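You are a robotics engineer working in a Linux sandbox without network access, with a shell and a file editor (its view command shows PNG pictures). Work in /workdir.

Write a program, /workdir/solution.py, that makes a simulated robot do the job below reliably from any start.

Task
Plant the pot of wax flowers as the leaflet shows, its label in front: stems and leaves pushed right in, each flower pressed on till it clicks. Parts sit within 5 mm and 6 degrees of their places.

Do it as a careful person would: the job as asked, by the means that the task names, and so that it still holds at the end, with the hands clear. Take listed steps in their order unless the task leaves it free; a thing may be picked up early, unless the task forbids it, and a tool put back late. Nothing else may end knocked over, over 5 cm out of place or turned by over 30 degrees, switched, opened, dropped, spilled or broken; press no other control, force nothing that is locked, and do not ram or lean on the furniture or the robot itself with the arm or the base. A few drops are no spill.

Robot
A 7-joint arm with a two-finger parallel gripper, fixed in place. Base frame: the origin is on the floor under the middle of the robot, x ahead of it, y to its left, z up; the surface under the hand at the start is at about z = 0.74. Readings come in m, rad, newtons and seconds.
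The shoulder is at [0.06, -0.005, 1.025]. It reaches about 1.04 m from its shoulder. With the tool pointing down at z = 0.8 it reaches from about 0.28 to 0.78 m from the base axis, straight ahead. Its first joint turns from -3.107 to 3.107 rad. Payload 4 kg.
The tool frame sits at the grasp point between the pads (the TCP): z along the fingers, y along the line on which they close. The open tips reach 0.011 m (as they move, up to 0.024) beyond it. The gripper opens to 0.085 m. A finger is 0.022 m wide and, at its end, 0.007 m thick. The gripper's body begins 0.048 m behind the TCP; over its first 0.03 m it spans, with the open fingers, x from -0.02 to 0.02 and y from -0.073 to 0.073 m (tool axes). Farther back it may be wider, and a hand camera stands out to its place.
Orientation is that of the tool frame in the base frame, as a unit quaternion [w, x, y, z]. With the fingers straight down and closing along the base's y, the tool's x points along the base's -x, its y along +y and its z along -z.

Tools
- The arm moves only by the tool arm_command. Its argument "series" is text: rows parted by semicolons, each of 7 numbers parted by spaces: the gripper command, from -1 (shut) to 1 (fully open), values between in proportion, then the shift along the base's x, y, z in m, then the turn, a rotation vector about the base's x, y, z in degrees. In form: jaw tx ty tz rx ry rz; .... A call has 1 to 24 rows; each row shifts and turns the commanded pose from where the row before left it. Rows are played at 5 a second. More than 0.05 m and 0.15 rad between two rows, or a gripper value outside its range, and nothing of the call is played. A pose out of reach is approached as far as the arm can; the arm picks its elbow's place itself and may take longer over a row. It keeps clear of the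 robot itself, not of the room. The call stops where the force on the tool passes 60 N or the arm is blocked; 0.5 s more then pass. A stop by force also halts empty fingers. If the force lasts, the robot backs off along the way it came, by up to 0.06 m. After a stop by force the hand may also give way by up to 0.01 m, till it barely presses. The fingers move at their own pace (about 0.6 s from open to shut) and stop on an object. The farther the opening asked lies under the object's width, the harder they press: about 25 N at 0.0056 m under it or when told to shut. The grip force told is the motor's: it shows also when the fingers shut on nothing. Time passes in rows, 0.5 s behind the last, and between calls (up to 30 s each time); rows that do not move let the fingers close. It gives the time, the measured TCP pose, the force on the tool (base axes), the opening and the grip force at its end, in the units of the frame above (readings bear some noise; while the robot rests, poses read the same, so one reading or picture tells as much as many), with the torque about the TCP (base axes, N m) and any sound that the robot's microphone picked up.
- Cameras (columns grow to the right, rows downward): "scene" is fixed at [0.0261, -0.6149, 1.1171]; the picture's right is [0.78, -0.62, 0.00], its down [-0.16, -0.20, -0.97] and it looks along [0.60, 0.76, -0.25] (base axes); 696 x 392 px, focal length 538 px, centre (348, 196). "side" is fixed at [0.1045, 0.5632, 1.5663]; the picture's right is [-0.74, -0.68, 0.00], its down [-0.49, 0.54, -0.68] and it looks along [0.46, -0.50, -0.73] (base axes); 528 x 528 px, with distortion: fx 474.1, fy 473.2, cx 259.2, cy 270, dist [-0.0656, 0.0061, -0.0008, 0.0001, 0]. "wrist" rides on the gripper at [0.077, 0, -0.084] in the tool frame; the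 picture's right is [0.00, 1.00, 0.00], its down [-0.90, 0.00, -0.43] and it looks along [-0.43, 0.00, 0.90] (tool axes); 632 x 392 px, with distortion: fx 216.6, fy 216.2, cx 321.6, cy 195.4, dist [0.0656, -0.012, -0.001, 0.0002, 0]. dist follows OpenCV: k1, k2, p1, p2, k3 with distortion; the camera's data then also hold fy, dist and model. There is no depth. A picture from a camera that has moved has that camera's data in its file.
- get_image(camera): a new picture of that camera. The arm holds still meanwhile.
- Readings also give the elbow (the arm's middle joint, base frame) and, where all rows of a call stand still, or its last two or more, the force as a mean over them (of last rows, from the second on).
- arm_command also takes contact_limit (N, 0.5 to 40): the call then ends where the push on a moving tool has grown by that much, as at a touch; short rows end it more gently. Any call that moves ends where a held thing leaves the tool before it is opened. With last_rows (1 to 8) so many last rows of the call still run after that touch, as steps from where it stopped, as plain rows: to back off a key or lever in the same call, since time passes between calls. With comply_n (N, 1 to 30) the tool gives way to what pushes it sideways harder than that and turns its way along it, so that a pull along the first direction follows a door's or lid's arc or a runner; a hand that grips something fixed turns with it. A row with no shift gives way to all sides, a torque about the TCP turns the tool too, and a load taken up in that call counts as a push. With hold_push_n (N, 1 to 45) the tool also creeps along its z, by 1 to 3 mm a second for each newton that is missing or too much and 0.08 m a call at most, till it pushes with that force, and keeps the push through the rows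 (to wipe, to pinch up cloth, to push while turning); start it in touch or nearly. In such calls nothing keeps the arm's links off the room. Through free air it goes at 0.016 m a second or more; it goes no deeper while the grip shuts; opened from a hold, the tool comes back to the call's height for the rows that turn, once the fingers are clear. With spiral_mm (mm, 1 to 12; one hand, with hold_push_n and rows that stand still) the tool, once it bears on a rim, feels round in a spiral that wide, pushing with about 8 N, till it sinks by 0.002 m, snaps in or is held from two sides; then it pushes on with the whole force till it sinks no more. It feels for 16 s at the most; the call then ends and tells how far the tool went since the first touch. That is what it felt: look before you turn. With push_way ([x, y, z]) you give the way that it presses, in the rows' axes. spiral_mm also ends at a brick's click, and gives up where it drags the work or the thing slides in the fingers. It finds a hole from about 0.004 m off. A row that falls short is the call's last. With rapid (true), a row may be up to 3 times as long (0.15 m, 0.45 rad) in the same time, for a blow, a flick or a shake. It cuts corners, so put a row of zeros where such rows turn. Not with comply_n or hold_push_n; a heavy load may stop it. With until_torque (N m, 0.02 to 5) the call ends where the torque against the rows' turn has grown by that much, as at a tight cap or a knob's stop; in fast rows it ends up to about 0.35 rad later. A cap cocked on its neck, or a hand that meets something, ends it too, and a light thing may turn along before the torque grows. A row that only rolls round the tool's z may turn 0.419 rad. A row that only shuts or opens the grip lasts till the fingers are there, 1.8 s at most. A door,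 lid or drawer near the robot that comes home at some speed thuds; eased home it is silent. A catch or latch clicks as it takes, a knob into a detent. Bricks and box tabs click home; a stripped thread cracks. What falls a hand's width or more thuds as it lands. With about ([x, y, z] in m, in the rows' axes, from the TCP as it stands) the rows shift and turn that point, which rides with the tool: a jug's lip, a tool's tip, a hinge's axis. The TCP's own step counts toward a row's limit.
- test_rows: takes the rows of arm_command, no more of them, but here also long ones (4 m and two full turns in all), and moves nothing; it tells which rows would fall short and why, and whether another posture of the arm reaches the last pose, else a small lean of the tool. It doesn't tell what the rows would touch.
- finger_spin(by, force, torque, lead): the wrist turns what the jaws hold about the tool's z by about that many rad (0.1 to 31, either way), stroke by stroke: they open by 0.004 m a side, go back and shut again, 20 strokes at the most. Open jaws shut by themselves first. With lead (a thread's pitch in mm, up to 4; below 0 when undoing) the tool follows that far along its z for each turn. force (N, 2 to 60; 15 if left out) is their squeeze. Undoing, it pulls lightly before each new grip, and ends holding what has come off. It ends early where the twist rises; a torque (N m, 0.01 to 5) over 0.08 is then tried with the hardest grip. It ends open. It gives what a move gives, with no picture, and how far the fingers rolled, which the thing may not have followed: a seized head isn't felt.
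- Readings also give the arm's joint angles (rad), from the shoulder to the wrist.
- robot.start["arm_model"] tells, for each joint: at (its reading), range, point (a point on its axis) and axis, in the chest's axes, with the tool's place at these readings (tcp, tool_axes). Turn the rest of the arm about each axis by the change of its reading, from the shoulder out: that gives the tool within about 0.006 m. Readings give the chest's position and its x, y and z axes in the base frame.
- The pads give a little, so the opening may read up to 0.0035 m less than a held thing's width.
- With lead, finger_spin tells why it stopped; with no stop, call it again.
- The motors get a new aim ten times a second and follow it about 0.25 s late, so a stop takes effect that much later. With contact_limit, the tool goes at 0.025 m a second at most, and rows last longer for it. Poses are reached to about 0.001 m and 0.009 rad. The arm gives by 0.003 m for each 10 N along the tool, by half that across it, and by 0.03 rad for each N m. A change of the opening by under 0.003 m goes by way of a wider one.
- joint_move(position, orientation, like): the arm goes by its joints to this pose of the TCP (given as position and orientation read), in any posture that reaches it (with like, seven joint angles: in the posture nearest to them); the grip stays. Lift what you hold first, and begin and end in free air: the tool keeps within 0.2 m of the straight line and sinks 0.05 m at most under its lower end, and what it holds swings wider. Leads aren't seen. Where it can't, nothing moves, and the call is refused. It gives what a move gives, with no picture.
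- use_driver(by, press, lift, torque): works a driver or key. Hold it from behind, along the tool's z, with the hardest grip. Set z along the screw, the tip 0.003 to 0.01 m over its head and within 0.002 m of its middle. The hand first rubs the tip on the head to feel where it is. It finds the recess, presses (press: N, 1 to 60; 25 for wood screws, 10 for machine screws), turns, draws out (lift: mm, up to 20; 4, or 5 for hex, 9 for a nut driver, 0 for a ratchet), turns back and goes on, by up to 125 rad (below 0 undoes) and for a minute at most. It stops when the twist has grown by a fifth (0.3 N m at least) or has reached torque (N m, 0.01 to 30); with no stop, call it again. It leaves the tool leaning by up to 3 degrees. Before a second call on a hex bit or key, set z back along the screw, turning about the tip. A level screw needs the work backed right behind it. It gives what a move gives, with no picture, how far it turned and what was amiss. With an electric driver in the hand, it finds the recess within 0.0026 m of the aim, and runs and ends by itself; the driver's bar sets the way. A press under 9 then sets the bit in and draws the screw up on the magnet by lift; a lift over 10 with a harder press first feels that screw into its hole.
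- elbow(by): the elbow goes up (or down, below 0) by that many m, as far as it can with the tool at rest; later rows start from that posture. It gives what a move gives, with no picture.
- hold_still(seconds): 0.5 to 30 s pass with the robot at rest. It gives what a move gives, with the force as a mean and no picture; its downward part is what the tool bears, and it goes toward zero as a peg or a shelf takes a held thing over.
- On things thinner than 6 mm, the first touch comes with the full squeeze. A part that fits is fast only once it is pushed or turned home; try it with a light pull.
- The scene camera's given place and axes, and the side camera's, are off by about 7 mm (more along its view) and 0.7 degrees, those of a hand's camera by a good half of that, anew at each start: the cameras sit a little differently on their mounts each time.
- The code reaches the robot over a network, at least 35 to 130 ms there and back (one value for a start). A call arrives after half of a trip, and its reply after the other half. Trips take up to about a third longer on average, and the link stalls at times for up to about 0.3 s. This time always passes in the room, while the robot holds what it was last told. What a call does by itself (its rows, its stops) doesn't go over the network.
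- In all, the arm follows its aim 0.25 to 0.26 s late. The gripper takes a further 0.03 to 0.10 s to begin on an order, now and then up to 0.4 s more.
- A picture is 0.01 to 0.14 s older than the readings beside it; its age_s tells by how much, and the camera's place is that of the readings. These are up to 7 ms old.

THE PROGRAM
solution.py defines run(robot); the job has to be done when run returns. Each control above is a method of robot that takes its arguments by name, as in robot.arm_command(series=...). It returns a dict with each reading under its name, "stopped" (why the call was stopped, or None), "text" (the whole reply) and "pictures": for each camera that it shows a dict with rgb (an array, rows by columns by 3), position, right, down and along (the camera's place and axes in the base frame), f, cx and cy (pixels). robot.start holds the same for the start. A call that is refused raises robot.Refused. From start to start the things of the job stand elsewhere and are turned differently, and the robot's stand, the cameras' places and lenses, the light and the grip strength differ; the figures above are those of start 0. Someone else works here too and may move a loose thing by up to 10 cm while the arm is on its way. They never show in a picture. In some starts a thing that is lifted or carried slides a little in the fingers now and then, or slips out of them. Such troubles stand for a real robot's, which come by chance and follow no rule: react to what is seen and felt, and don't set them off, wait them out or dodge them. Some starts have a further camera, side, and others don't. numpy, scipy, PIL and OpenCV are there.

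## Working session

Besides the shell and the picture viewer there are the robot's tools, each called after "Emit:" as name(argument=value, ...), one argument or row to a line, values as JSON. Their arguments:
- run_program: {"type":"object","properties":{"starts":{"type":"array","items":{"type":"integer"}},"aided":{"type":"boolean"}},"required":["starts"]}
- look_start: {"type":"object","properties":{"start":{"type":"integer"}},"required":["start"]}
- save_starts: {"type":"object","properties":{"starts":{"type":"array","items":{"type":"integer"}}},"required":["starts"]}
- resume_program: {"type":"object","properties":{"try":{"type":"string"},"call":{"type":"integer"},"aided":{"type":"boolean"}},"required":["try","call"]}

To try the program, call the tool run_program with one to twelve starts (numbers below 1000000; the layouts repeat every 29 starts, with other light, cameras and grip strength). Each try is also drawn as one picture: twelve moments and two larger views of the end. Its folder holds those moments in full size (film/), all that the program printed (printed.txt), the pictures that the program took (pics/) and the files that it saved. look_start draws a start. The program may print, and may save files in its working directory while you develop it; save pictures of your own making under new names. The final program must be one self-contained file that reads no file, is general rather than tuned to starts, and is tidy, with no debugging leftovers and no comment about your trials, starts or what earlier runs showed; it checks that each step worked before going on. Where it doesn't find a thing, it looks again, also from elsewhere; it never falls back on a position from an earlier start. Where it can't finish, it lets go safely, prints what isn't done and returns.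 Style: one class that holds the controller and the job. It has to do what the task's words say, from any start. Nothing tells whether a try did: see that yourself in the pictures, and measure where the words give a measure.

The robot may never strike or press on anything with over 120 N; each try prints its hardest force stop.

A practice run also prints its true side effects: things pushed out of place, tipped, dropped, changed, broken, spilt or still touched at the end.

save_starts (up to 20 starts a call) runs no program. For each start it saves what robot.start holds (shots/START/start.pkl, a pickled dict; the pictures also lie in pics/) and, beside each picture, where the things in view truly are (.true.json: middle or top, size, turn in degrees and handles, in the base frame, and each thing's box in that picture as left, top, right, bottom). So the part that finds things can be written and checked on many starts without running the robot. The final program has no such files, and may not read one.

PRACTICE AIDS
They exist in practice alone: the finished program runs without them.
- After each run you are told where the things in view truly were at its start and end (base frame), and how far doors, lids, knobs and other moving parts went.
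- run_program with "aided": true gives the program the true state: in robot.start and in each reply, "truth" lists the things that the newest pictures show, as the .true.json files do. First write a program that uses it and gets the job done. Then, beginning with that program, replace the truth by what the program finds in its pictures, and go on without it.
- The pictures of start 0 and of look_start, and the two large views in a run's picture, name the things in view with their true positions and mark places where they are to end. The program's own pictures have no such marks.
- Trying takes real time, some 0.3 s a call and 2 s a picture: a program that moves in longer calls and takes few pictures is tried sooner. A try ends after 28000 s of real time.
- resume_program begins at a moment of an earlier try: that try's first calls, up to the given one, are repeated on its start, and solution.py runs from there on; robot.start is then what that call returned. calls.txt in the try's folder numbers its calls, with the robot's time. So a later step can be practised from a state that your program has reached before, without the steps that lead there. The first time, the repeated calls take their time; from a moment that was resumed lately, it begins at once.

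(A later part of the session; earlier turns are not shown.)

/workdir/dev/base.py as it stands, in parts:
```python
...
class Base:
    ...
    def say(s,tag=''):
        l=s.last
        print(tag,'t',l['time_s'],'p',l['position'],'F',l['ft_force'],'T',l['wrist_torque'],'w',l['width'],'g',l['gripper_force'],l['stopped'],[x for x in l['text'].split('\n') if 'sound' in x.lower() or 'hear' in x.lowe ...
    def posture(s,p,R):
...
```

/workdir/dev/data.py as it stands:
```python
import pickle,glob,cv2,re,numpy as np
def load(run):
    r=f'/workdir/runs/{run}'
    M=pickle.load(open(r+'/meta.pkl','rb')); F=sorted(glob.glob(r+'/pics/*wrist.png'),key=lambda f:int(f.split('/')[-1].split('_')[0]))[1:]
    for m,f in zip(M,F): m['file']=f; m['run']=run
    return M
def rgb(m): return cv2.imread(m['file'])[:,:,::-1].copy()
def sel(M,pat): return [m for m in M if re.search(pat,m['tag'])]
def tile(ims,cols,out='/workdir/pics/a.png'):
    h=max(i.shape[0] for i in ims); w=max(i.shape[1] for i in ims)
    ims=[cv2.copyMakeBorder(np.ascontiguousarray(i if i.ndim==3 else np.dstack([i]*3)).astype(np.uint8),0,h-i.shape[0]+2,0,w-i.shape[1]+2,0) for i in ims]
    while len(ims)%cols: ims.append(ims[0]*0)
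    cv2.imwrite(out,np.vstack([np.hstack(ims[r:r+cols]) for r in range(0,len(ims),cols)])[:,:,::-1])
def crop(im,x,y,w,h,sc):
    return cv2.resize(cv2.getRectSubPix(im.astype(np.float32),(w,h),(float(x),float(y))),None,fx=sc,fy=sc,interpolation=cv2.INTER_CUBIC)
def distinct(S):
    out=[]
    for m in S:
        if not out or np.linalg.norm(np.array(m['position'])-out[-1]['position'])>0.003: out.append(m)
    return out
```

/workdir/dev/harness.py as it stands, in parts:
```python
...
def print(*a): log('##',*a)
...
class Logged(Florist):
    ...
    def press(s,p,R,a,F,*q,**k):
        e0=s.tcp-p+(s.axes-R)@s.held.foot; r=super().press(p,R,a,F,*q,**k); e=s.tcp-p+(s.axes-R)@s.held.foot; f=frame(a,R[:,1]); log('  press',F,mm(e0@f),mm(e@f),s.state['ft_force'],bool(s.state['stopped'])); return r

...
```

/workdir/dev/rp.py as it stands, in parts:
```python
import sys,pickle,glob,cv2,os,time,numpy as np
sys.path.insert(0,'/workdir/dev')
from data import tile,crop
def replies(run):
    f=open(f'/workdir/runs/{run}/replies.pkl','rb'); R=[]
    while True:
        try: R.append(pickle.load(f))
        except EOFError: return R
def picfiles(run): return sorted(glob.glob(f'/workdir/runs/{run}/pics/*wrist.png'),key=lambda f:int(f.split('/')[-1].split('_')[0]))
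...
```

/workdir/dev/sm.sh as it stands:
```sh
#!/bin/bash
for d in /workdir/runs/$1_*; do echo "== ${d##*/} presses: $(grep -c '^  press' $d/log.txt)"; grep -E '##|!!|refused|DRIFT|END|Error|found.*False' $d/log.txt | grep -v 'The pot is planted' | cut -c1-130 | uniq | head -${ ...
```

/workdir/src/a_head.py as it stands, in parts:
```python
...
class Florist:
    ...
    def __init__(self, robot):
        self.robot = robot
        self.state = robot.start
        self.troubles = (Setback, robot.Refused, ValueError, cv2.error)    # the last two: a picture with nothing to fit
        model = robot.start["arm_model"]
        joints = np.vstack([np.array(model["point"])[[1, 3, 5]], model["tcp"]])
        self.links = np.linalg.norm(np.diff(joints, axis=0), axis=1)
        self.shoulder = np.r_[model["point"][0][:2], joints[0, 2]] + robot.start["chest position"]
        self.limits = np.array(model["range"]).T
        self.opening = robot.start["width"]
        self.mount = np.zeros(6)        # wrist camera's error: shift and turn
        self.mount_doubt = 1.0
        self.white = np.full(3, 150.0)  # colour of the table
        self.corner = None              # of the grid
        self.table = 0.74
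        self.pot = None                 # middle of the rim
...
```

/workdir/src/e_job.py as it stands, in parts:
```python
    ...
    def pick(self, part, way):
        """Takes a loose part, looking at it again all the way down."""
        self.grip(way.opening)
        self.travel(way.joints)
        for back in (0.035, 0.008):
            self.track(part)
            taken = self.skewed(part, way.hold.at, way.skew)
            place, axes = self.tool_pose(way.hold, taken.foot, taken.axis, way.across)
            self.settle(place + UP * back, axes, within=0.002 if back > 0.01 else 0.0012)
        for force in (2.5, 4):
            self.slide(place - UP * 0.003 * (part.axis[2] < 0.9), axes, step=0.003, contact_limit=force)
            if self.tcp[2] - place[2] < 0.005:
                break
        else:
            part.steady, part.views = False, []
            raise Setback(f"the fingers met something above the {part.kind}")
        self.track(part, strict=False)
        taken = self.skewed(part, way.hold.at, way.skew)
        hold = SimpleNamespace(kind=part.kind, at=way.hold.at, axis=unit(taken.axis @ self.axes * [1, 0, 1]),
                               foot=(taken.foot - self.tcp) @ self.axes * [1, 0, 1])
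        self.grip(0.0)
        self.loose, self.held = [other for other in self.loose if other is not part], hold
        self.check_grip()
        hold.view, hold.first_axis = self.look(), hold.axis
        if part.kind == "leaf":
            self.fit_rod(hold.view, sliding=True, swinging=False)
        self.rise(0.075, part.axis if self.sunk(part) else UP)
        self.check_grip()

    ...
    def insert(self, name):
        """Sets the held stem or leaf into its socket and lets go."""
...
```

Emit:
run_program(
  starts=[21,10,23,24,25,26,27],
  aided=true,
)

```text
start 21: the program ran to its end; ended at 974 s after 659 calls; force stops 0; side effects: none; picture: runs/036_start21/film.png
truly, at the start (base frame, m): clay flower pot middle [0.603, 0.056, 0.777], turned -175.0 degrees; short stem middle [0.569, 0.368, 0.789], turned -122.0 degrees; short stem middle [0.542, 0.326, 0.789], turned -122.0 degrees; medium stem middle [0.629, 0.359, 0.806], turned -122.0 degrees; medium stem middle [0.602, 0.317, 0.806], turned -122.0 degrees; long stem middle [0.658, 0.401, 0.824], turned -122.0 degrees; leaf pick middle [0.499, 0.337, 0.745], turned -41.0 degrees; leaf pick middle [0.474, 0.14, 0.745], turned -146.0 degrees; pink peony head middle [0.712, -0.082, 0.755], turned 144.0 degrees; blue blossom head middle [0.71, 0.068, 0.752], turned 176.0 degrees; orange succulent head middle [0.584, 0.189, 0.755], turned -17.0 degrees; white daisy head middle [0.592, -0.068, 0.75], turned -50.0 degrees; red rose head middle [0.487, -0.262, 0.759], turned -71.0 degrees
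truly, at the end (base frame, m): clay flower pot middle [0.611, 0.058, 0.777], turned -80.0 degrees; short stem middle [0.593, 0.032, 0.824], turned 155.0 degrees; short stem middle [0.585, 0.077, 0.824], turned -127.0 degrees; medium stem middle [0.641, 0.037, 0.841], turned -114.0 degrees; medium stem middle [0.633, 0.089, 0.841], turned -113.0 degrees; long stem middle [0.613, 0.058, 0.86], turned -132.0 degrees; leaf pick middle [0.621, 0.004, 0.838], turned -79.0 degrees; leaf pick middle [0.602, 0.113, 0.838], turned 99.0 degrees; pink peony head middle [0.574, 0.085, 0.875], turned 158.0 degrees; blue blossom head middle [0.584, 0.021, 0.871], turned -175.0 degrees; orange succulent head middle [0.644, 0.105, 0.908], turned 14.0 degrees; white daisy head middle [0.656, 0.026, 0.903], turned 118.0 degrees; red rose head middle [0.617, 0.058, 0.951], turned -32.0 degrees; flower pot leaflet middle [0.869, 0.11, 0.873], turned -90.0 degrees

start 10: the program ran to its end; ended at 1063 s after 668 calls; force stops 0; side effects: none; picture: runs/036_start10/film.png
truly, at the start (base frame, m): clay flower pot middle [0.706, 0.124, 0.777], turned 14.0 degrees; short stem middle [0.566, 0.355, 0.789], turned -67.0 degrees; short stem middle [0.585, 0.309, 0.789], turned -67.0 degrees; medium stem middle [0.608, 0.4, 0.806], turned -67.0 degrees; medium stem middle [0.627, 0.354, 0.806], turned -67.0 degrees; long stem middle [0.59, 0.447, 0.824], turned -67.0 degrees; leaf pick middle [0.68, 0.279, 0.745], turned 134.0 degrees; leaf pick middle [0.519, 0.062, 0.745], turned 89.0 degrees; pink peony head middle [0.547, -0.297, 0.755], turned 68.0 degrees; blue blossom head middle [0.803, -0.237, 0.752], turned -56.0 degrees; orange succulent head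 middle [0.756, -0.096, 0.755], turned 177.0 degrees; white daisy head middle [0.722, -0.013, 0.75], turned -146.0 degrees; red rose head middle [0.671, -0.164, 0.759], turned -28.0 degrees
truly, at the end (base frame, m): clay flower pot middle [0.689, 0.118, 0.777], turned -84.0 degrees; short stem middle [0.669, 0.093, 0.824], turned -143.0 degrees; short stem middle [0.664, 0.139, 0.824], turned -72.0 degrees; medium stem middle [0.718, 0.095, 0.841], turned -90.0 degrees; medium stem middle [0.712, 0.147, 0.841], turned -106.0 degrees; long stem middle [0.687, 0.119, 0.86], turned -84.0 degrees; leaf pick middle [0.683, 0.173, 0.838], turned -83.0 degrees; leaf pick middle [0.695, 0.064, 0.838], turned 95.0 degrees; pink peony head middle [0.653, 0.147, 0.875], turned 125.0 degrees; blue blossom head middle [0.661, 0.082, 0.871], turned -13.0 degrees; orange succulent head middle [0.724, 0.162, 0.908], turned 176.0 degrees; white daisy head middle [0.731, 0.084, 0.903], turned 82.0 degrees; red rose head middle [0.686, 0.12, 0.951], turned -29.0 degrees; flower pot leaflet middle [0.969, 0.11, 0.873], turned -90.0 degrees; stem holder middle [0.591, 0.366, 0.756], turned -67.0 degrees

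start 23: the program ran to its end; ended at 923 s after 640 calls; force stops 0; side effects: none; picture: runs/036_start23/film.png
truly, at the start (base frame, m): clay flower pot middle [0.644, 0.007, 0.777], turned -104.0 degrees; short stem middle [0.647, 0.225, 0.789], turned -99.0 degrees; short stem middle [0.64, 0.176, 0.789], turned -99.0 degrees; medium stem middle [0.706, 0.241, 0.806], turned -99.0 degrees; medium stem middle [0.699, 0.192, 0.806], turned -99.0 degrees; long stem middle [0.716, 0.291, 0.824], turned -99.0 degrees; leaf pick middle [0.415, 0.128, 0.745], turned 112.0 degrees; leaf pick middle [0.602, 0.316, 0.745], turned -157.0 degrees; pink peony head middle [0.652, -0.303, 0.755], turned 84.0 degrees; blue blossom head middle [0.621, -0.128, 0.752], turned 28.0 degrees; orange succulent head middle [0.522, -0.085, 0.755], turned 176.0 degrees; white daisy head middle [0.429, 0.036, 0.75], turned -14.0 degrees; red rose head middle [0.664, -0.376, 0.759], turned 154.0 degrees; stem holder middle [0.675, 0.221, 0.756], turned -99.0 degrees
truly, at the end (base frame, m): clay flower pot middle [0.648, 0.004, 0.777], turned -93.0 degrees; short stem middle [0.625, -0.017, 0.824], turned 178.0 degrees; short stem middle [0.627, 0.028, 0.824], turned -82.0 degrees; medium stem middle [0.673, -0.023, 0.841], turned -91.0 degrees; medium stem middle [0.676, 0.029, 0.841], turned -119.0 degrees; long stem middle [0.649, 0.006, 0.86], turned -110.0 degrees; leaf pick middle [0.646, -0.051, 0.838], turned -92.0 degrees; leaf pick middle [0.652, 0.06, 0.838], turned 87.0 degrees; pink peony head middle [0.617, 0.039, 0.875], turned 109.0 degrees; blue blossom head middle [0.615, -0.027, 0.872], turned -12.0 degrees; orange succulent head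 middle [0.69, 0.042, 0.908], turned 147.0 degrees; white daisy head middle [0.685, -0.036, 0.903], turned 46.0 degrees; red rose head middle [0.649, 0.008, 0.951], turned -156.0 degrees; flower pot leaflet middle [0.869, 0.01, 0.873], turned -90.0 degrees; stem holder middle [0.673, 0.22, 0.756], turned -99.0 degrees

start 24: the program ran to its end; ended at 1030 s after 673 calls; force stops 0; side effects: none; picture: runs/036_start24/film.png
truly, at the start (base frame, m): clay flower pot middle [0.353, -0.556, 0.777], turned 51.0 degrees; short stem middle [0.514, -0.38, 0.789], turned -135.0 degrees; short stem middle [0.479, -0.415, 0.789], turned -135.0 degrees; medium stem middle [0.571, -0.402, 0.806], turned -135.0 degrees; medium stem middle [0.536, -0.437, 0.806], turned -135.0 degrees; long stem middle [0.609, -0.367, 0.824], turned -135.0 degrees; leaf pick middle [0.356, -0.328, 0.745], turned -6.0 degrees; leaf pick middle [0.582, -0.496, 0.745], turned -41.0 degrees; pink peony head middle [0.028, -0.769, 0.755], turned 127.0 degrees; blue blossom head middle [0.12, -0.5, 0.752], turned 138.0 degrees; orange succulent head middle [0.206, -0.46, 0.755], turned -31.0 degrees; white daisy head middle [0.222, -0.821, 0.75], turned -38.0 degrees; red rose head middle [0.105, -0.665, 0.759], turned -97.0 degrees
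truly, at the end (base frame, m): clay flower pot middle [0.408, -0.536, 0.777], turned -145.0 degrees; short stem middle [0.376, -0.53, 0.824], turned 157.0 degrees; short stem middle [0.413, -0.504, 0.824], turned -135.0 degrees; medium stem middle [0.401, -0.572, 0.841], turned -165.0 degrees; medium stem middle [0.444, -0.542, 0.841], turned -162.0 degrees; long stem middle [0.408, -0.538, 0.86], turned -144.0 degrees; leaf pick middle [0.453, -0.504, 0.838], turned 35.0 degrees; leaf pick middle [0.362, -0.567, 0.838], turned 33.0 degrees; pink peony head middle [0.416, -0.49, 0.875], turned 146.0 degrees; blue blossom head middle [0.362, -0.527, 0.871], turned 129.0 degrees; orange succulent head middle [0.463, -0.546, 0.908], turned -50.0 degrees; white daisy head middle [0.398, -0.589, 0.903], turned -37.0 degrees; red rose head middle [0.409, -0.54, 0.951], turned -86.0 degrees; flower pot leaflet middle [0.551, -0.737, 0.873], turned -133.0 degrees; stem holder middle [0.534, -0.399, 0.756], turned -135.0 degrees

start 25: the program ran to its end; ended at 1056 s after 686 calls; force stops 0; side effects: none; picture: runs/036_start25/film.png
truly, at the start (base frame, m): clay flower pot middle [0.611, -0.036, 0.777], turned -90.0 degrees; short stem middle [0.558, 0.18, 0.789], turned -89.0 degrees; short stem middle [0.558, 0.13, 0.789], turned -89.0 degrees; medium stem middle [0.614, 0.206, 0.806], turned -89.0 degrees; medium stem middle [0.614, 0.156, 0.806], turned -89.0 degrees; long stem middle [0.615, 0.257, 0.824], turned -89.0 degrees; leaf pick middle [0.753, -0.024, 0.745], turned 135.0 degrees; leaf pick middle [0.712, 0.202, 0.745], turned -149.0 degrees; pink peony head middle [0.508, -0.304, 0.755], turned 78.0 degrees; blue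 blossom head middle [0.46, -0.217, 0.752], turned -23.0 degrees; orange succulent head middle [0.703, -0.375, 0.755], turned 3.0 degrees; white daisy head middle [0.613, -0.239, 0.75], turned 82.0 degrees; red rose head middle [0.4, -0.064, 0.759], turned -92.0 degrees; stem holder middle [0.586, 0.181, 0.756], turned -89.0 degrees
truly, at the end (base frame, m): clay flower pot middle [0.611, -0.037, 0.777], turned -90.0 degrees; short stem middle [0.588, -0.059, 0.824], turned 168.0 degrees; short stem middle [0.588, -0.014, 0.824], turned -71.0 degrees; medium stem middle [0.637, -0.063, 0.841], turned -73.0 degrees; medium stem middle [0.637, -0.011, 0.841], turned -88.0 degrees; long stem middle [0.61, -0.034, 0.86], turned -80.0 degrees; leaf pick middle [0.611, -0.092, 0.838], turned 90.0 degrees; leaf pick middle [0.611, 0.019, 0.838], turned -90.0 degrees; pink peony head middle [0.578, -0.004, 0.875], turned 128.0 degrees; blue blossom head middle [0.579, -0.07, 0.871], turned -44.0 degrees; orange succulent head middle [0.651, 0.003, 0.908], turned 50.0 degrees; white daisy head middle [0.649, -0.076, 0.903], turned 130.0 degrees; red rose head middle [0.61, -0.032, 0.951], turned -124.0 degrees; stem holder middle [0.586, 0.18, 0.756], turned -89.0 degrees; flower pot leaflet middle [0.919, 0.01, 0.873], turned -90.0 degrees

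start 26: the program ran to its end; ended at 1115 s after 711 calls; force stops 0; side effects: none; picture: runs/036_start26/film.png
truly, at the start (base frame, m): clay flower pot middle [0.646, 0.074, 0.777], turned -91.0 degrees; short stem middle [0.576, 0.267, 0.789], turned -96.0 degrees; short stem middle [0.571, 0.217, 0.789], turned -96.0 degrees; medium stem middle [0.634, 0.286, 0.806], turned -96.0 degrees; medium stem middle [0.629, 0.236, 0.806], turned -96.0 degrees; long stem middle [0.641, 0.336, 0.824], turned -96.0 degrees; leaf pick middle [0.764, 0.235, 0.745], turned 175.0 degrees; leaf pick middle [0.648, 0.494, 0.745], turned -145.0 degrees; pink peony head middle [0.698, -0.294, 0.755], turned 12.0 degrees; blue blossom head middle [0.498, -0.155, 0.752], turned -44.0 degrees; orange succulent head middle [0.513, 0.052, 0.755], turned 51.0 degrees; white daisy head middle [0.593, -0.091, 0.75], turned -167.0 degrees; red rose head middle [0.72, -0.078, 0.759], turned 155.0 degrees; stem holder middle [0.604, 0.264, 0.756], turned -96.0 degrees
truly, at the end (base frame, m): clay flower pot middle [0.6, -0.005, 0.777], turned -93.0 degrees; short stem middle [0.576, -0.026, 0.824], turned 164.0 degrees; short stem middle [0.578, 0.019, 0.824], turned -82.0 degrees; medium stem middle [0.625, -0.032, 0.841], turned -83.0 degrees; medium stem middle [0.627, 0.02, 0.841], turned -81.0 degrees; long stem middle [0.6, -0.004, 0.86], turned -117.0 degrees; leaf pick middle [0.603, 0.05, 0.838], turned -94.0 degrees; leaf pick middle [0.598, -0.06, 0.838], turned 87.0 degrees; pink peony head middle [0.568, 0.03, 0.875], turned 78.0 degrees; blue blossom head middle [0.566, -0.037, 0.871], turned -71.0 degrees; orange succulent head middle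 [0.642, 0.033, 0.908], turned 164.0 degrees; white daisy head middle [0.637, -0.046, 0.903], turned -174.0 degrees; red rose head middle [0.601, -0.003, 0.951], turned -166.0 degrees; flower pot leaflet middle [0.919, 0.06, 0.873], turned -90.0 degrees

start 27: the program ran to its end; ended at 880 s after 621 calls; force stops 0; side effects: none; picture: runs/036_start27/film.png
truly, at the start (base frame, m): clay flower pot middle [0.612, 0.036, 0.777], turned -94.0 degrees; short stem middle [0.659, 0.278, 0.789], turned -85.0 degrees; short stem middle [0.663, 0.228, 0.789], turned -85.0 degrees; medium stem middle [0.713, 0.307, 0.806], turned -85.0 degrees; medium stem middle [0.717, 0.257, 0.806], turned -85.0 degrees; long stem middle [0.711, 0.358, 0.824], turned -85.0 degrees; leaf pick middle [0.49, 0.169, 0.745], turned 113.0 degrees; leaf pick middle [0.484, 0.3, 0.745], turned -44.0 degrees; pink peony head middle [0.485, -0.159, 0.755], turned -88.0 degrees; blue blossom head middle [0.401, -0.022, 0.752], turned 176.0 degrees; orange succulent head middle [0.684, -0.161, 0.755], turned -83.0 degrees; white daisy head middle [0.609, -0.08, 0.75], turned 85.0 degrees; red rose head middle [0.564, -0.313, 0.759], turned -175.0 degrees; stem holder middle [0.687, 0.28, 0.756], turned -85.0 degrees
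truly, at the end (base frame, m): clay flower pot middle [0.614, 0.035, 0.777], turned -91.0 degrees; short stem middle [0.591, 0.012, 0.824], turned -66.0 degrees; short stem middle [0.592, 0.058, 0.824], turned -57.0 degrees; medium stem middle [0.64, 0.008, 0.841], turned -84.0 degrees; medium stem middle [0.641, 0.061, 0.841], turned -79.0 degrees; long stem middle [0.616, 0.034, 0.86], turned -87.0 degrees; leaf pick middle [0.614, -0.02, 0.838], turned 89.0 degrees; leaf pick middle [0.615, 0.09, 0.838], turned -90.0 degrees; pink peony head middle [0.581, 0.069, 0.875], turned -49.0 degrees; blue blossom head middle [0.581, 0.004, 0.872], turned 137.0 degrees; orange succulent head middle [0.655, 0.074, 0.908], turned -79.0 degrees; white daisy head middle [0.652, -0.004, 0.903], turned 46.0 degrees; red rose head middle [0.618, 0.032, 0.951], turned -154.0 degrees; flower pot leaflet middle [0.869, 0.06, 0.873], turned -90.0 degrees; stem holder middle [0.687, 0.28, 0.756], turned -85.0 degrees
```

```bash
cd /workdir; dev/sm.sh 036 12
```

```text
== 036_start10 presses: 19
  refused joint_move it found no way there; nothing moved
    verify red head 0.53 top off [-6.3 -0.6 0.5] err !![-4.8 1.5 0.9] tilt 2/1 t662 c435 p135
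  refused joint_move it found no way there; nothing moved
## Setback: the leaf is not in the hand.
  !! stop t840 c550 p161 stopped in row 3: the held thing left the tool; the commanded pose is now the measured one
END t1063 c668 p197
== 036_start21 presses: 25
END t974 c659 p194
== 036_start23 presses: 19
  refused joint_move it found no way there; nothing moved
END t922 c640 p178
== 036_start24 presses: 23
## Setback: the pot is not where it was.
END t1030 c673 p196
== 036_start25 presses: 20
  inspected orange head False !![-59.5 -78.5 -1.4] tilt 47/0 0.00 3 t486 c343 p105
## Setback: the orange head was not seen from close by.
  refused joint_move it found no way there; nothing moved
## Setback: the fingers met something above the leaf.
END t1056 c686 p195
== 036_start26 presses: 22
## Setback: the pot is not where it was.
END t1115 c711 p193
== 036_start27 presses: 20
END t880 c621 p178
```

```bash
cd /workdir; tail -62 runs/036_start21/log.txt | cut -c1-150 | grep -v '    pot \['; echo ======; grep -n -B22 -A14 'not in the hand' runs/036_start10/log.txt | cut -c1-150| grep -v '    pot \['; echo =====;  grep -n -B8 -A12 'met something' runs/036_start25/log.txt | cut -c1-150
```

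```text
    hold 0.00 slide 0 swing 10 [0. 0. 0.]
    inhand [-2.1 0.1 -1.5] tilt 25/28 w 0.0059 
  press 3 [0.1 -0.2 21.4] [0.0 -0.1 15.3] [0.8, 0.4, -0.1] True
  press 5 [0.0 -0.1 15.3] [-0.3 -0.8 13.1] [0.4, 0.6, 0.4] True
    hold 0.00 slide 0 swing -17 [-0.  0. -0.]
    inhand [-1.1 -0.7 -0.7] tilt 24/25 w 0.0059 
    hold 0.00 slide 0 swing 14 [ 0. -0.  0.]
    inhand [-1.0 0.0 -0.8] tilt 25/26 w 0.0059 
  press 3 [0.2 -0.1 21.9] [0.5 -0.1 16.7] [-0.1, 0.7, 0.7] True
  press 5 [0.5 -0.1 16.7] [0.5 0.1 16.7] [-0.1, 0.0, 0.7] True
    hold 0.00 slide 0 swing -17 [-0.  0.  0.]
    inhand [-1.1 -0.8 -0.1] tilt 25/26 w 0.0059 
    hold 0.00 slide 0 swing 11 [0. 0. 0.]
    inhand [-1.5 0.1 -0.2] tilt 25/26 w 0.0059 
  press 3 [1.0 -0.2 21.8] [1.6 0.0 14.6] [0.1, -0.3, -0.3] True
  press 5 [1.6 0.0 14.6] [-0.1 -0.9 1.4] [-2.1, -0.4, 2.2] False
    blade leaf 0.94 top off [5.5 -0.7 17.2] err [0.0 0.3 3.7] tilt 28/28 t714 c504 p153
  blade error 81.9 proud 17.3 ('true yaw -82', '[0.2 2.5 13.5]')
    blade leaf 0.93 top off [0.9 -0.5 0.5] err [-0.7 -0.8 -0.2] tilt 26/26 t749 c524 p157
  blade error 1.0 proud 0.5 ('true yaw -1', '[-0.8 0.8 0.7]')
    tracked [-0.9 0.9 -0.0] tilt 90/90 yaw 0 0.98 moved 0.9 t754 c528 p158
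    pot score [0.32 0.06]
    leaflet 0.84
    holder 0.83
 found 1 True t802 c559 p170 12 views
    leaf True [0.509 0.404 0.745] [0.7 0.2 0.0] tilt 90/90 yaw -0
  pot fit [1.0 0.6 -0.4] 0.3 [0.94 0.9  0.8  0.92] [0.1 1.3 -2.8 -3.3 4.7 7.4] t827 c572 p174
leaf t827 c572 p174 lean 40 at 0.058 skew 0 room 22.3 cost 0.4
    tracked [-0.5 0.3 -0.6] tilt 90/90 yaw -0 0.96 moved 1.4 t844 c579 p175
    tracked [-0.5 0.7 -0.6] tilt 90/90 yaw -0 0.96 moved 0.4 t845 c581 p176
    tracked [-0.6 0.4 -0.7] tilt 90/90 yaw -0 0.96 moved 0.3 t848 c584 p177
    hold 0.94 slide 1 swing -1 [-0.2  0.9 -0.3]
    hold 0.92 slide 1 swing 1 [ 0.7  0.4 -0.6]
    inhand [-0.3 0.8 -1.3] tilt 91/90 yaw 0 w 0.0061 
    hold 0.62 slide 0 swing -2 [ 0.  -0.9  0. ]
    inhand [-0.8 0.4 -1.6] tilt 25/26 w 0.0061 
  fit right room 11.6 cost 2.4
    hold 0.82 slide 0 swing -2 [0.  0.3 0. ]
    inhand [-0.1 0.5 -1.1] tilt 25/26 w 0.0061 
    hold 0.71 slide 0 swing -4 [ 0.  -0.2  0. ]
    inhand [-1.1 0.4 -0.6] tilt 25/26 w 0.0061 
  press 3 [-0.6 -0.2 21.9] [0.6 0.1 1.4] [-0.5, 0.0, 0.1] False
    blade leaf 0.92 top off [2.6 2.2 10.9] err [0.1 0.8 2.6] tilt 26/26 t907 c622 p186
  blade error 74.1 proud 11.0 ('true yaw -75', '[0.5 -0.9 8.4]')
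    blade leaf 0.93 top off [1.9 -0.1 1.5] err [-0.7 0.6 0.7] tilt 26/26 t941 c644 p190
  blade error -3.5 proud 1.5 ('true yaw 1', '[-0.4 -1.6 0.9]')
    verify blue head 0.93 top off [2.4 -0.3 1.3] err [-2.1 1.1 0.9] tilt 15/16 t972 c658 p194
    verify pink head 0.93 top off [2.3 -0.6 0.4] err [-0.7 -0.6 -0.7] tilt 15/16 t972 c658 p194
    verify white head 0.69 top off [5.2 -0.4 2.3] err [0.6 1.2 1.9] tilt 16/16 t972 c658 p194
    verify orange head 0.81 top off [4.0 -0.4 1.2] err [-1.0 -0.5 0.6] tilt 16/16 t972 c658 p194
    verify red head 0.73 top off [-0.0 5.2 -0.1] err [-1.5 -0.3 -0.2] tilt 2/2 t972 c658 p194
## The pot is planted.
END t974 c659 p194
======
220-  refused joint_move it found no way there; nothing moved
222-    hold 0.86 slide 0 swing -17 [ 0. -1.  0.]
223-    inhand [-1.0 0.1 -1.3] tilt 25/24 w 0.0058 
224-  fit left room 9.2 cost 2.6
226-    hold 0.82 slide 0 swing 1 [-0.   0.2 -0. ]
227-    inhand [-1.2 -0.3 -1.2] tilt 25/24 w 0.0058 
229-    hold 0.85 slide 0 swing 0 [ 0.  -0.1  0. ]
230-    inhand [-1.4 0.4 -0.3] tilt 25/24 w 0.0058 
231-  press 3 [-0.0 -0.1 21.5] [0.5 0.0 13.4] [0.7, 0.5, 0.0] True
232-  press 5 [0.5 0.0 13.4] [0.7 -0.0 0.1] [0.3, -0.3, -0.4] False
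233-    blade leaf 0.95 top off [3.3 0.1 13.1] err [-0.2 0.9 2.7] tilt 27/28 t791 c518 p154
234-  blade error 82.7 proud 13.1 ('true yaw -83', '[0.6 1.8 10.4]')
236-    blade leaf 0.95 top off [1.1 0.8 1.0] err [-1.0 0.2 0.7] tilt 26/26 t823 c537 p158
237-  blade error -0.4 proud 1.0 ('true yaw 1', '[-0.4 1.3 0.3]')
238-leaf t823 c537 p158 lean 90 at 0.058 skew -20 room 40.5 cost 0.5
239-    tracked [-1.0 -0.8 0.0] tilt 90/90 yaw -0 0.95 moved 0.4 t833 c542 p159
240-    tracked [-1.8 -0.9 0.0] tilt 90/90 yaw -1 0.95 moved 0.8 t834 c544 p160
241-    tracked [-1.6 -0.7 0.0] tilt 90/88 yaw -1 0.87 moved 1.7 t837 c548 p161
242:## Setback: the leaf is not in the hand.
243-   t839 c549 p161
244-  !! stop t840 c550 p161 stopped in row 3: the held thing left the tool; the commanded pose is now the measured one
245-    pot score [0.32 0.03]
246-    leaflet 0.80
247-    holder 0.79
248- found 1 True t879 c577 p173 12 views
249-    leaf True [0.467 0.081 0.745] [-0.1 -0.3 0.0] tilt 90/90 yaw 0
250-  pot fit [-0.2 -0.2 -0.1] -0.7 [0.94 0.8  0.88 0.77] [3.4 1.9 12.2 4.0 0.3 -6.9] t938 c591 p177
251-leaf t938 c591 p177 lean 45 at 0.058 skew 0 room 5.9 cost 2.6
252-    tracked [-0.7 -0.8 -0.7] tilt 90/90 yaw 0 0.97 moved 1.1 t947 c596 p178
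253-    tracked [-1.0 -1.0 -1.0] tilt 90/90 yaw 0 0.96 moved 0.4 t948 c598 p179
254-    tracked [-1.0 -0.8 -1.0] tilt 90/90 yaw 1 0.96 moved 0.2 t952 c602 p180
255-    hold 0.94 slide 1 swing -1 [-0.1 -1.7 -0.1]
256-    hold 0.94 slide 1 swing 0 [ 0.1  0.  -0.1]
=====
230-    blade leaf 0.94 top off [1.7 -0.7 6.0] err [0.5 0.1 1.7] tilt 26/26 t773 c525 p159
231-  blade error -86.4 proud 6.0 ('true yaw 86', '[0.5 0.2 4.3]')
232-    pot [-1.0 0.6 -0.0] 0.1 0.89 t778 c528 p160
233-    blade leaf 0.95 top off [1.7 0.2 1.4] err [-0.0 0.2 1.2] tilt 26/26 t803 c545 p163
234-  blade error -3.0 proud 1.4 ('true yaw 1', '[0.1 0.8 0.2]')
235-leaf t803 c545 p163 lean 90 at 0.058 skew 40 room 15.1 cost 1.3
236-    tracked [-0.1 1.1 0.0] tilt 90/90 yaw -0 0.96 moved 1.3 t822 c551 p164
237-    tracked [-0.4 0.9 0.0] tilt 90/90 yaw -0 0.95 moved 0.3 t824 c553 p165
238:## Setback: the fingers met something above the leaf.
239-   t828 c557 p165
240-  inspected leaf True [-0.4 -0.3 0.0] tilt 90/90 yaw -0 0.99 3 t859 c569 p168
241-leaf t859 c569 p168 lean 105 at 0.092 skew 20 room 14.6 cost 1.4
242-    tracked [-0.4 0.4 0.1] tilt 90/90 yaw -0 0.96 moved 0.8 t869 c574 p169
243-    tracked [-0.5 0.3 0.1] tilt 90/90 yaw -0 0.95 moved 0.2 t871 c576 p170
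244-    tracked [-1.0 0.7 0.3] tilt 90/90 yaw -0 0.96 moved 0.6 t874 c580 p171
245-    hold 0.18 slide 0 swing -17 [-0.   0.7 -0. ]
246-  set down [ 0.628 -0.235  0.745] [-0.92  0.38 -0.  ] t877 c583 p172
247-  press 2 [-0.9 0.3 20.8] [0.5 -0.4 2.5] [-0.5, -0.3, 1.2] True
248-  inspected leaf True [-0.5 -0.6 0.0] tilt 90/90 yaw -0 0.96 3 t916 c599 p175
249-leaf t916 c599 p175 lean 40 at 0.058 skew 0 room 23.2 cost 0.3
250-    tracked [-0.6 0.6 -0.7] tilt 90/90 yaw 0 0.95 moved 0.8 t927 c605 p176
```

```bash
cd /workdir; cat > /tmp/t13.py <<'EOF'
import sys; sys.path.insert(0,'/workdir/dev')
from rp import *
R=replies(sys.argv[1])
for i in range(int(sys.argv[2]),int(sys.argv[3])):
    n,k,o=R[i]
    if isinstance(o,dict): print(i,n,o['position'],o['width'],o['gripper_force'],o['ft_force'],str(o['stopped'])[:50],k.get('series','')[:50],k.get('contact_limit'))
EOF
python /tmp/t13.py 036_start10 544 552; python /tmp/t13.py 036_start25 553 558; sed -n 236,248p runs/036_start21/log.txt | cut -c1-120; grep -c . /dev/null; grep -h -E 'lean (-?(6|7|9|1[0-9])[0-9]) ' runs/03[2-6]*/log.txt | grep -E '^leaf' | cut -c1-100
```

```text
    inhand [-1.0 0.0 -0.8] tilt 25/26 w 0.0059 
  press 3 [0.2 -0.1 21.9] [0.5 -0.1 16.7] [-0.1, 0.7, 0.7] True
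  press 5 [0.5 -0.1 16.7] [0.5 0.1 16.7] [-0.1, 0.0, 0.7] True
    pot [0.8 1.2 -0.5] -0.3 0.82 t687 c480 p148
    hold 0.00 slide 0 swing -17 [-0.  0.  0.]
    inhand [-1.1 -0.8 -0.1] tilt 25/26 w 0.0059 
    pot [0.8 1.2 -0.5] -0.2 0.73 t688 c482 p149
    hold 0.00 slide 0 swing 11 [0. 0. 0.]
    inhand [-1.5 0.1 -0.2] tilt 25/26 w 0.0059 
  press 3 [1.0 -0.2 21.8] [1.6 0.0 14.6] [0.1, -0.3, -0.3] True
  press 5 [1.6 0.0 14.6] [-0.1 -0.9 1.4] [-2.1, -0.4, 2.2] False
    blade leaf 0.94 top off [5.5 -0.7 17.2] err [0.0 0.3 3.7] tilt 28/28 t714 c504 p153
  blade error 81.9 proud 17.3 ('true yaw -82', '[0.2 2.5 13.5]')
0
leaf t1158 c752 p229 lean -105 at 0.058 skew 0 room 23.9 cost 0.1
leaf t748 c520 p149 lean 75 at 0.012 skew 0 room 17.0 cost 0.9
leaf t796 c522 p149 lean 105 at 0.058 skew 0 room 38.2 cost 0.1
leaf t73 c39 p18 lean 105 at 0.026 skew 0 room 17.5 cost 0.6
leaf t74 c39 p18 lean 90 at 0.058 skew 0 room 36.6 cost 0.0
leaf t836 c565 p162 lean 105 at 0.012 skew -20 room 18.4 cost 1.3
leaf t848 c531 p161 lean 75 at 0.012 skew 0 room 13.0 cost 1.3
leaf t75 c41 p18 lean 90 at 0.012 skew 0 room 19.7 cost 0.7
leaf t947 c665 p190 lean 105 at 0.058 skew 20 room 38.5 cost 0.8
leaf t732 c510 p151 lean 105 at 0.092 skew 0 room 25.7 cost 0.9
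leaf t955 c616 p184 lean 105 at 0.058 skew 20 room 18.1 cost 0.6
leaf t71 c41 p18 lean -120 at 0.058 skew 0 room 12.8 cost 0.7
leaf t808 c544 p157 lean 90 at 0.058 skew 0 room 26.5 cost 0.0
leaf t813 c538 p158 lean 105 at 0.058 skew 0 room 20.3 cost 0.1
leaf t659 c450 p135 lean 75 at 0.041 skew 0 room 15.0 cost 1.0
leaf t814 c546 p158 lean 120 at 0.058 skew 40 room 25.8 cost 1.3
leaf t764 c529 p155 lean 105 at 0.058 skew 20 room 16.1 cost 0.8
leaf t839 c581 p174 lean 105 at 0.058 skew 0 room 19.7 cost 0.1
leaf t662 c435 p135 lean 75 at 0.012 skew 0 room 10.3 cost 1.7
leaf t823 c537 p158 lean 90 at 0.058 skew -20 room 40.5 cost 0.5
leaf t730 c523 p151 lean 90 at 0.058 skew -20 room 40.5 cost 0.8
leaf t865 c569 p169 lean 105 at 0.058 skew 20 room 10.8 cost 1.5
leaf t803 c545 p163 lean 90 at 0.058 skew 40 room 15.1 cost 1.3
leaf t859 c569 p168 lean 105 at 0.092 skew 20 room 14.6 cost 1.4
leaf t688 c453 p135 lean 105 at 0.058 skew 0 room 38.2 cost 0.7
leaf t689 c507 p151 lean 90 at 0.058 skew -20 room 40.5 cost 0.8Traceback (most recent call last):
  File "/tmp/t13.py", line 6, in <module>
    if isinstance(o,dict): print(i,n,o['position'],o['width'],o['gripper_force'],o['ft_force'],str(o['stopped'])[:50],k.get('series','')[:50],k.get('contact_limit'))
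                                     ~^^^^^^^^^^^^
KeyError: 'position'
Traceback (most recent call last):
  File "/tmp/t13.py", line 6, in <module>
    if isinstance(o,dict): print(i,n,o['position'],o['width'],o['gripper_force'],o['ft_force'],str(o['stopped'])[:50],k.get('series','')[:50],k.get('contact_limit'))
                                     ~^^^^^^^^^^^^
KeyError: 'position'
```

```bash
cd /workdir; sed -i 's/if isinstance(o,dict):/if isinstance(o,dict) and "position" in o:/' /tmp/t13.py; python /tmp/t13.py 036_start10 544 552; python /tmp/t13.py 036_start25 553 558; python - <<'EOF'
import sys; sys.path.insert(0,'/workdir/dev')
from rp import *
ims=[]
for r,ns in (('036_start10',(160,161)),('036_start25',(164,165))):
    F=picfiles(r)
    for n in ns: ims.append(cv2.resize(cv2.imread(F[n])[60:300,170:470,::-1],None,fx=2,fy=2))
tile(ims,2,'pics/a.png')
EOF
```

```text
545 arm_command [0.519, 0.0611, 0.7734] 0.0263 0.1 [-0.3, 1.2, -0.3] None -0.39578 0.00038 -0.00018 -0.01322 0.06697 0.04557 None
546 arm_command [0.5199, 0.0612, 0.7723] 0.0263 0.2 [-0.6, 0.4, 0.2] None -0.39578 0.00037 -0.00055 -0.00143 -0.35904 -0.048 None
547 arm_command [0.5199, 0.0609, 0.7682] 0.0263 0.1 [-0.1, -0.3, 0.3] stopped in row 3: the force on the tool changed by -0.39578 -0.00013 -0.00016 -0.00283 0.01070 0.0562 2.5
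549 arm_command [0.5206, 0.0612, 0.7709] 0.0 18.9 [0.9, 0.2, 3.1] None -1.00000 0.00000 0.00000 0.00000 0.00000 0.00000 0 None
550 arm_command [0.5215, 0.0601, 0.7859] 0.0 22.2 [1.1, 0.1, 2.0] stopped in row 3: the held thing left the tool; th -1.00000 0.00000 0.00000 0.01500 0.00000 0.00000 0 None
551 arm_command [0.5192, 0.0612, 0.8283] 0.0 22.5 [-0.2, -0.3, 0.3] None -1.00000 -0.00023 0.00027 0.01125 0.00000 0.00000  None
554 arm_command [0.7505, -0.0254, 0.7728] 0.0338 0.0 [-0.1, 0.7, -0.5] None -0.21508 -0.00024 -0.00058 -0.01312 -0.08098 0.003 None
555 arm_command [0.752, -0.0242, 0.772] 0.0338 0.1 [-0.1, -0.4, -0.1] None -0.21508 0.00092 0.00114 -0.00083 0.23153 -0.25437 None
556 arm_command [0.7522, -0.0246, 0.7713] 0.0338 0.3 [-0.4, -0.5, 1.2] stopped in row 3: the force on the tool changed by -0.21508 -0.00015 -0.00001 -0.00276 -0.01929 0.021 2.5
557 arm_command [0.7524, -0.0246, 0.7701] 0.0338 0.5 [-0.7, -0.4, 0.6] stopped in row 4: the force on the tool changed by -0.21508 -0.00020 0.00009 -0.00258 -0.01929 0.0211 4
```

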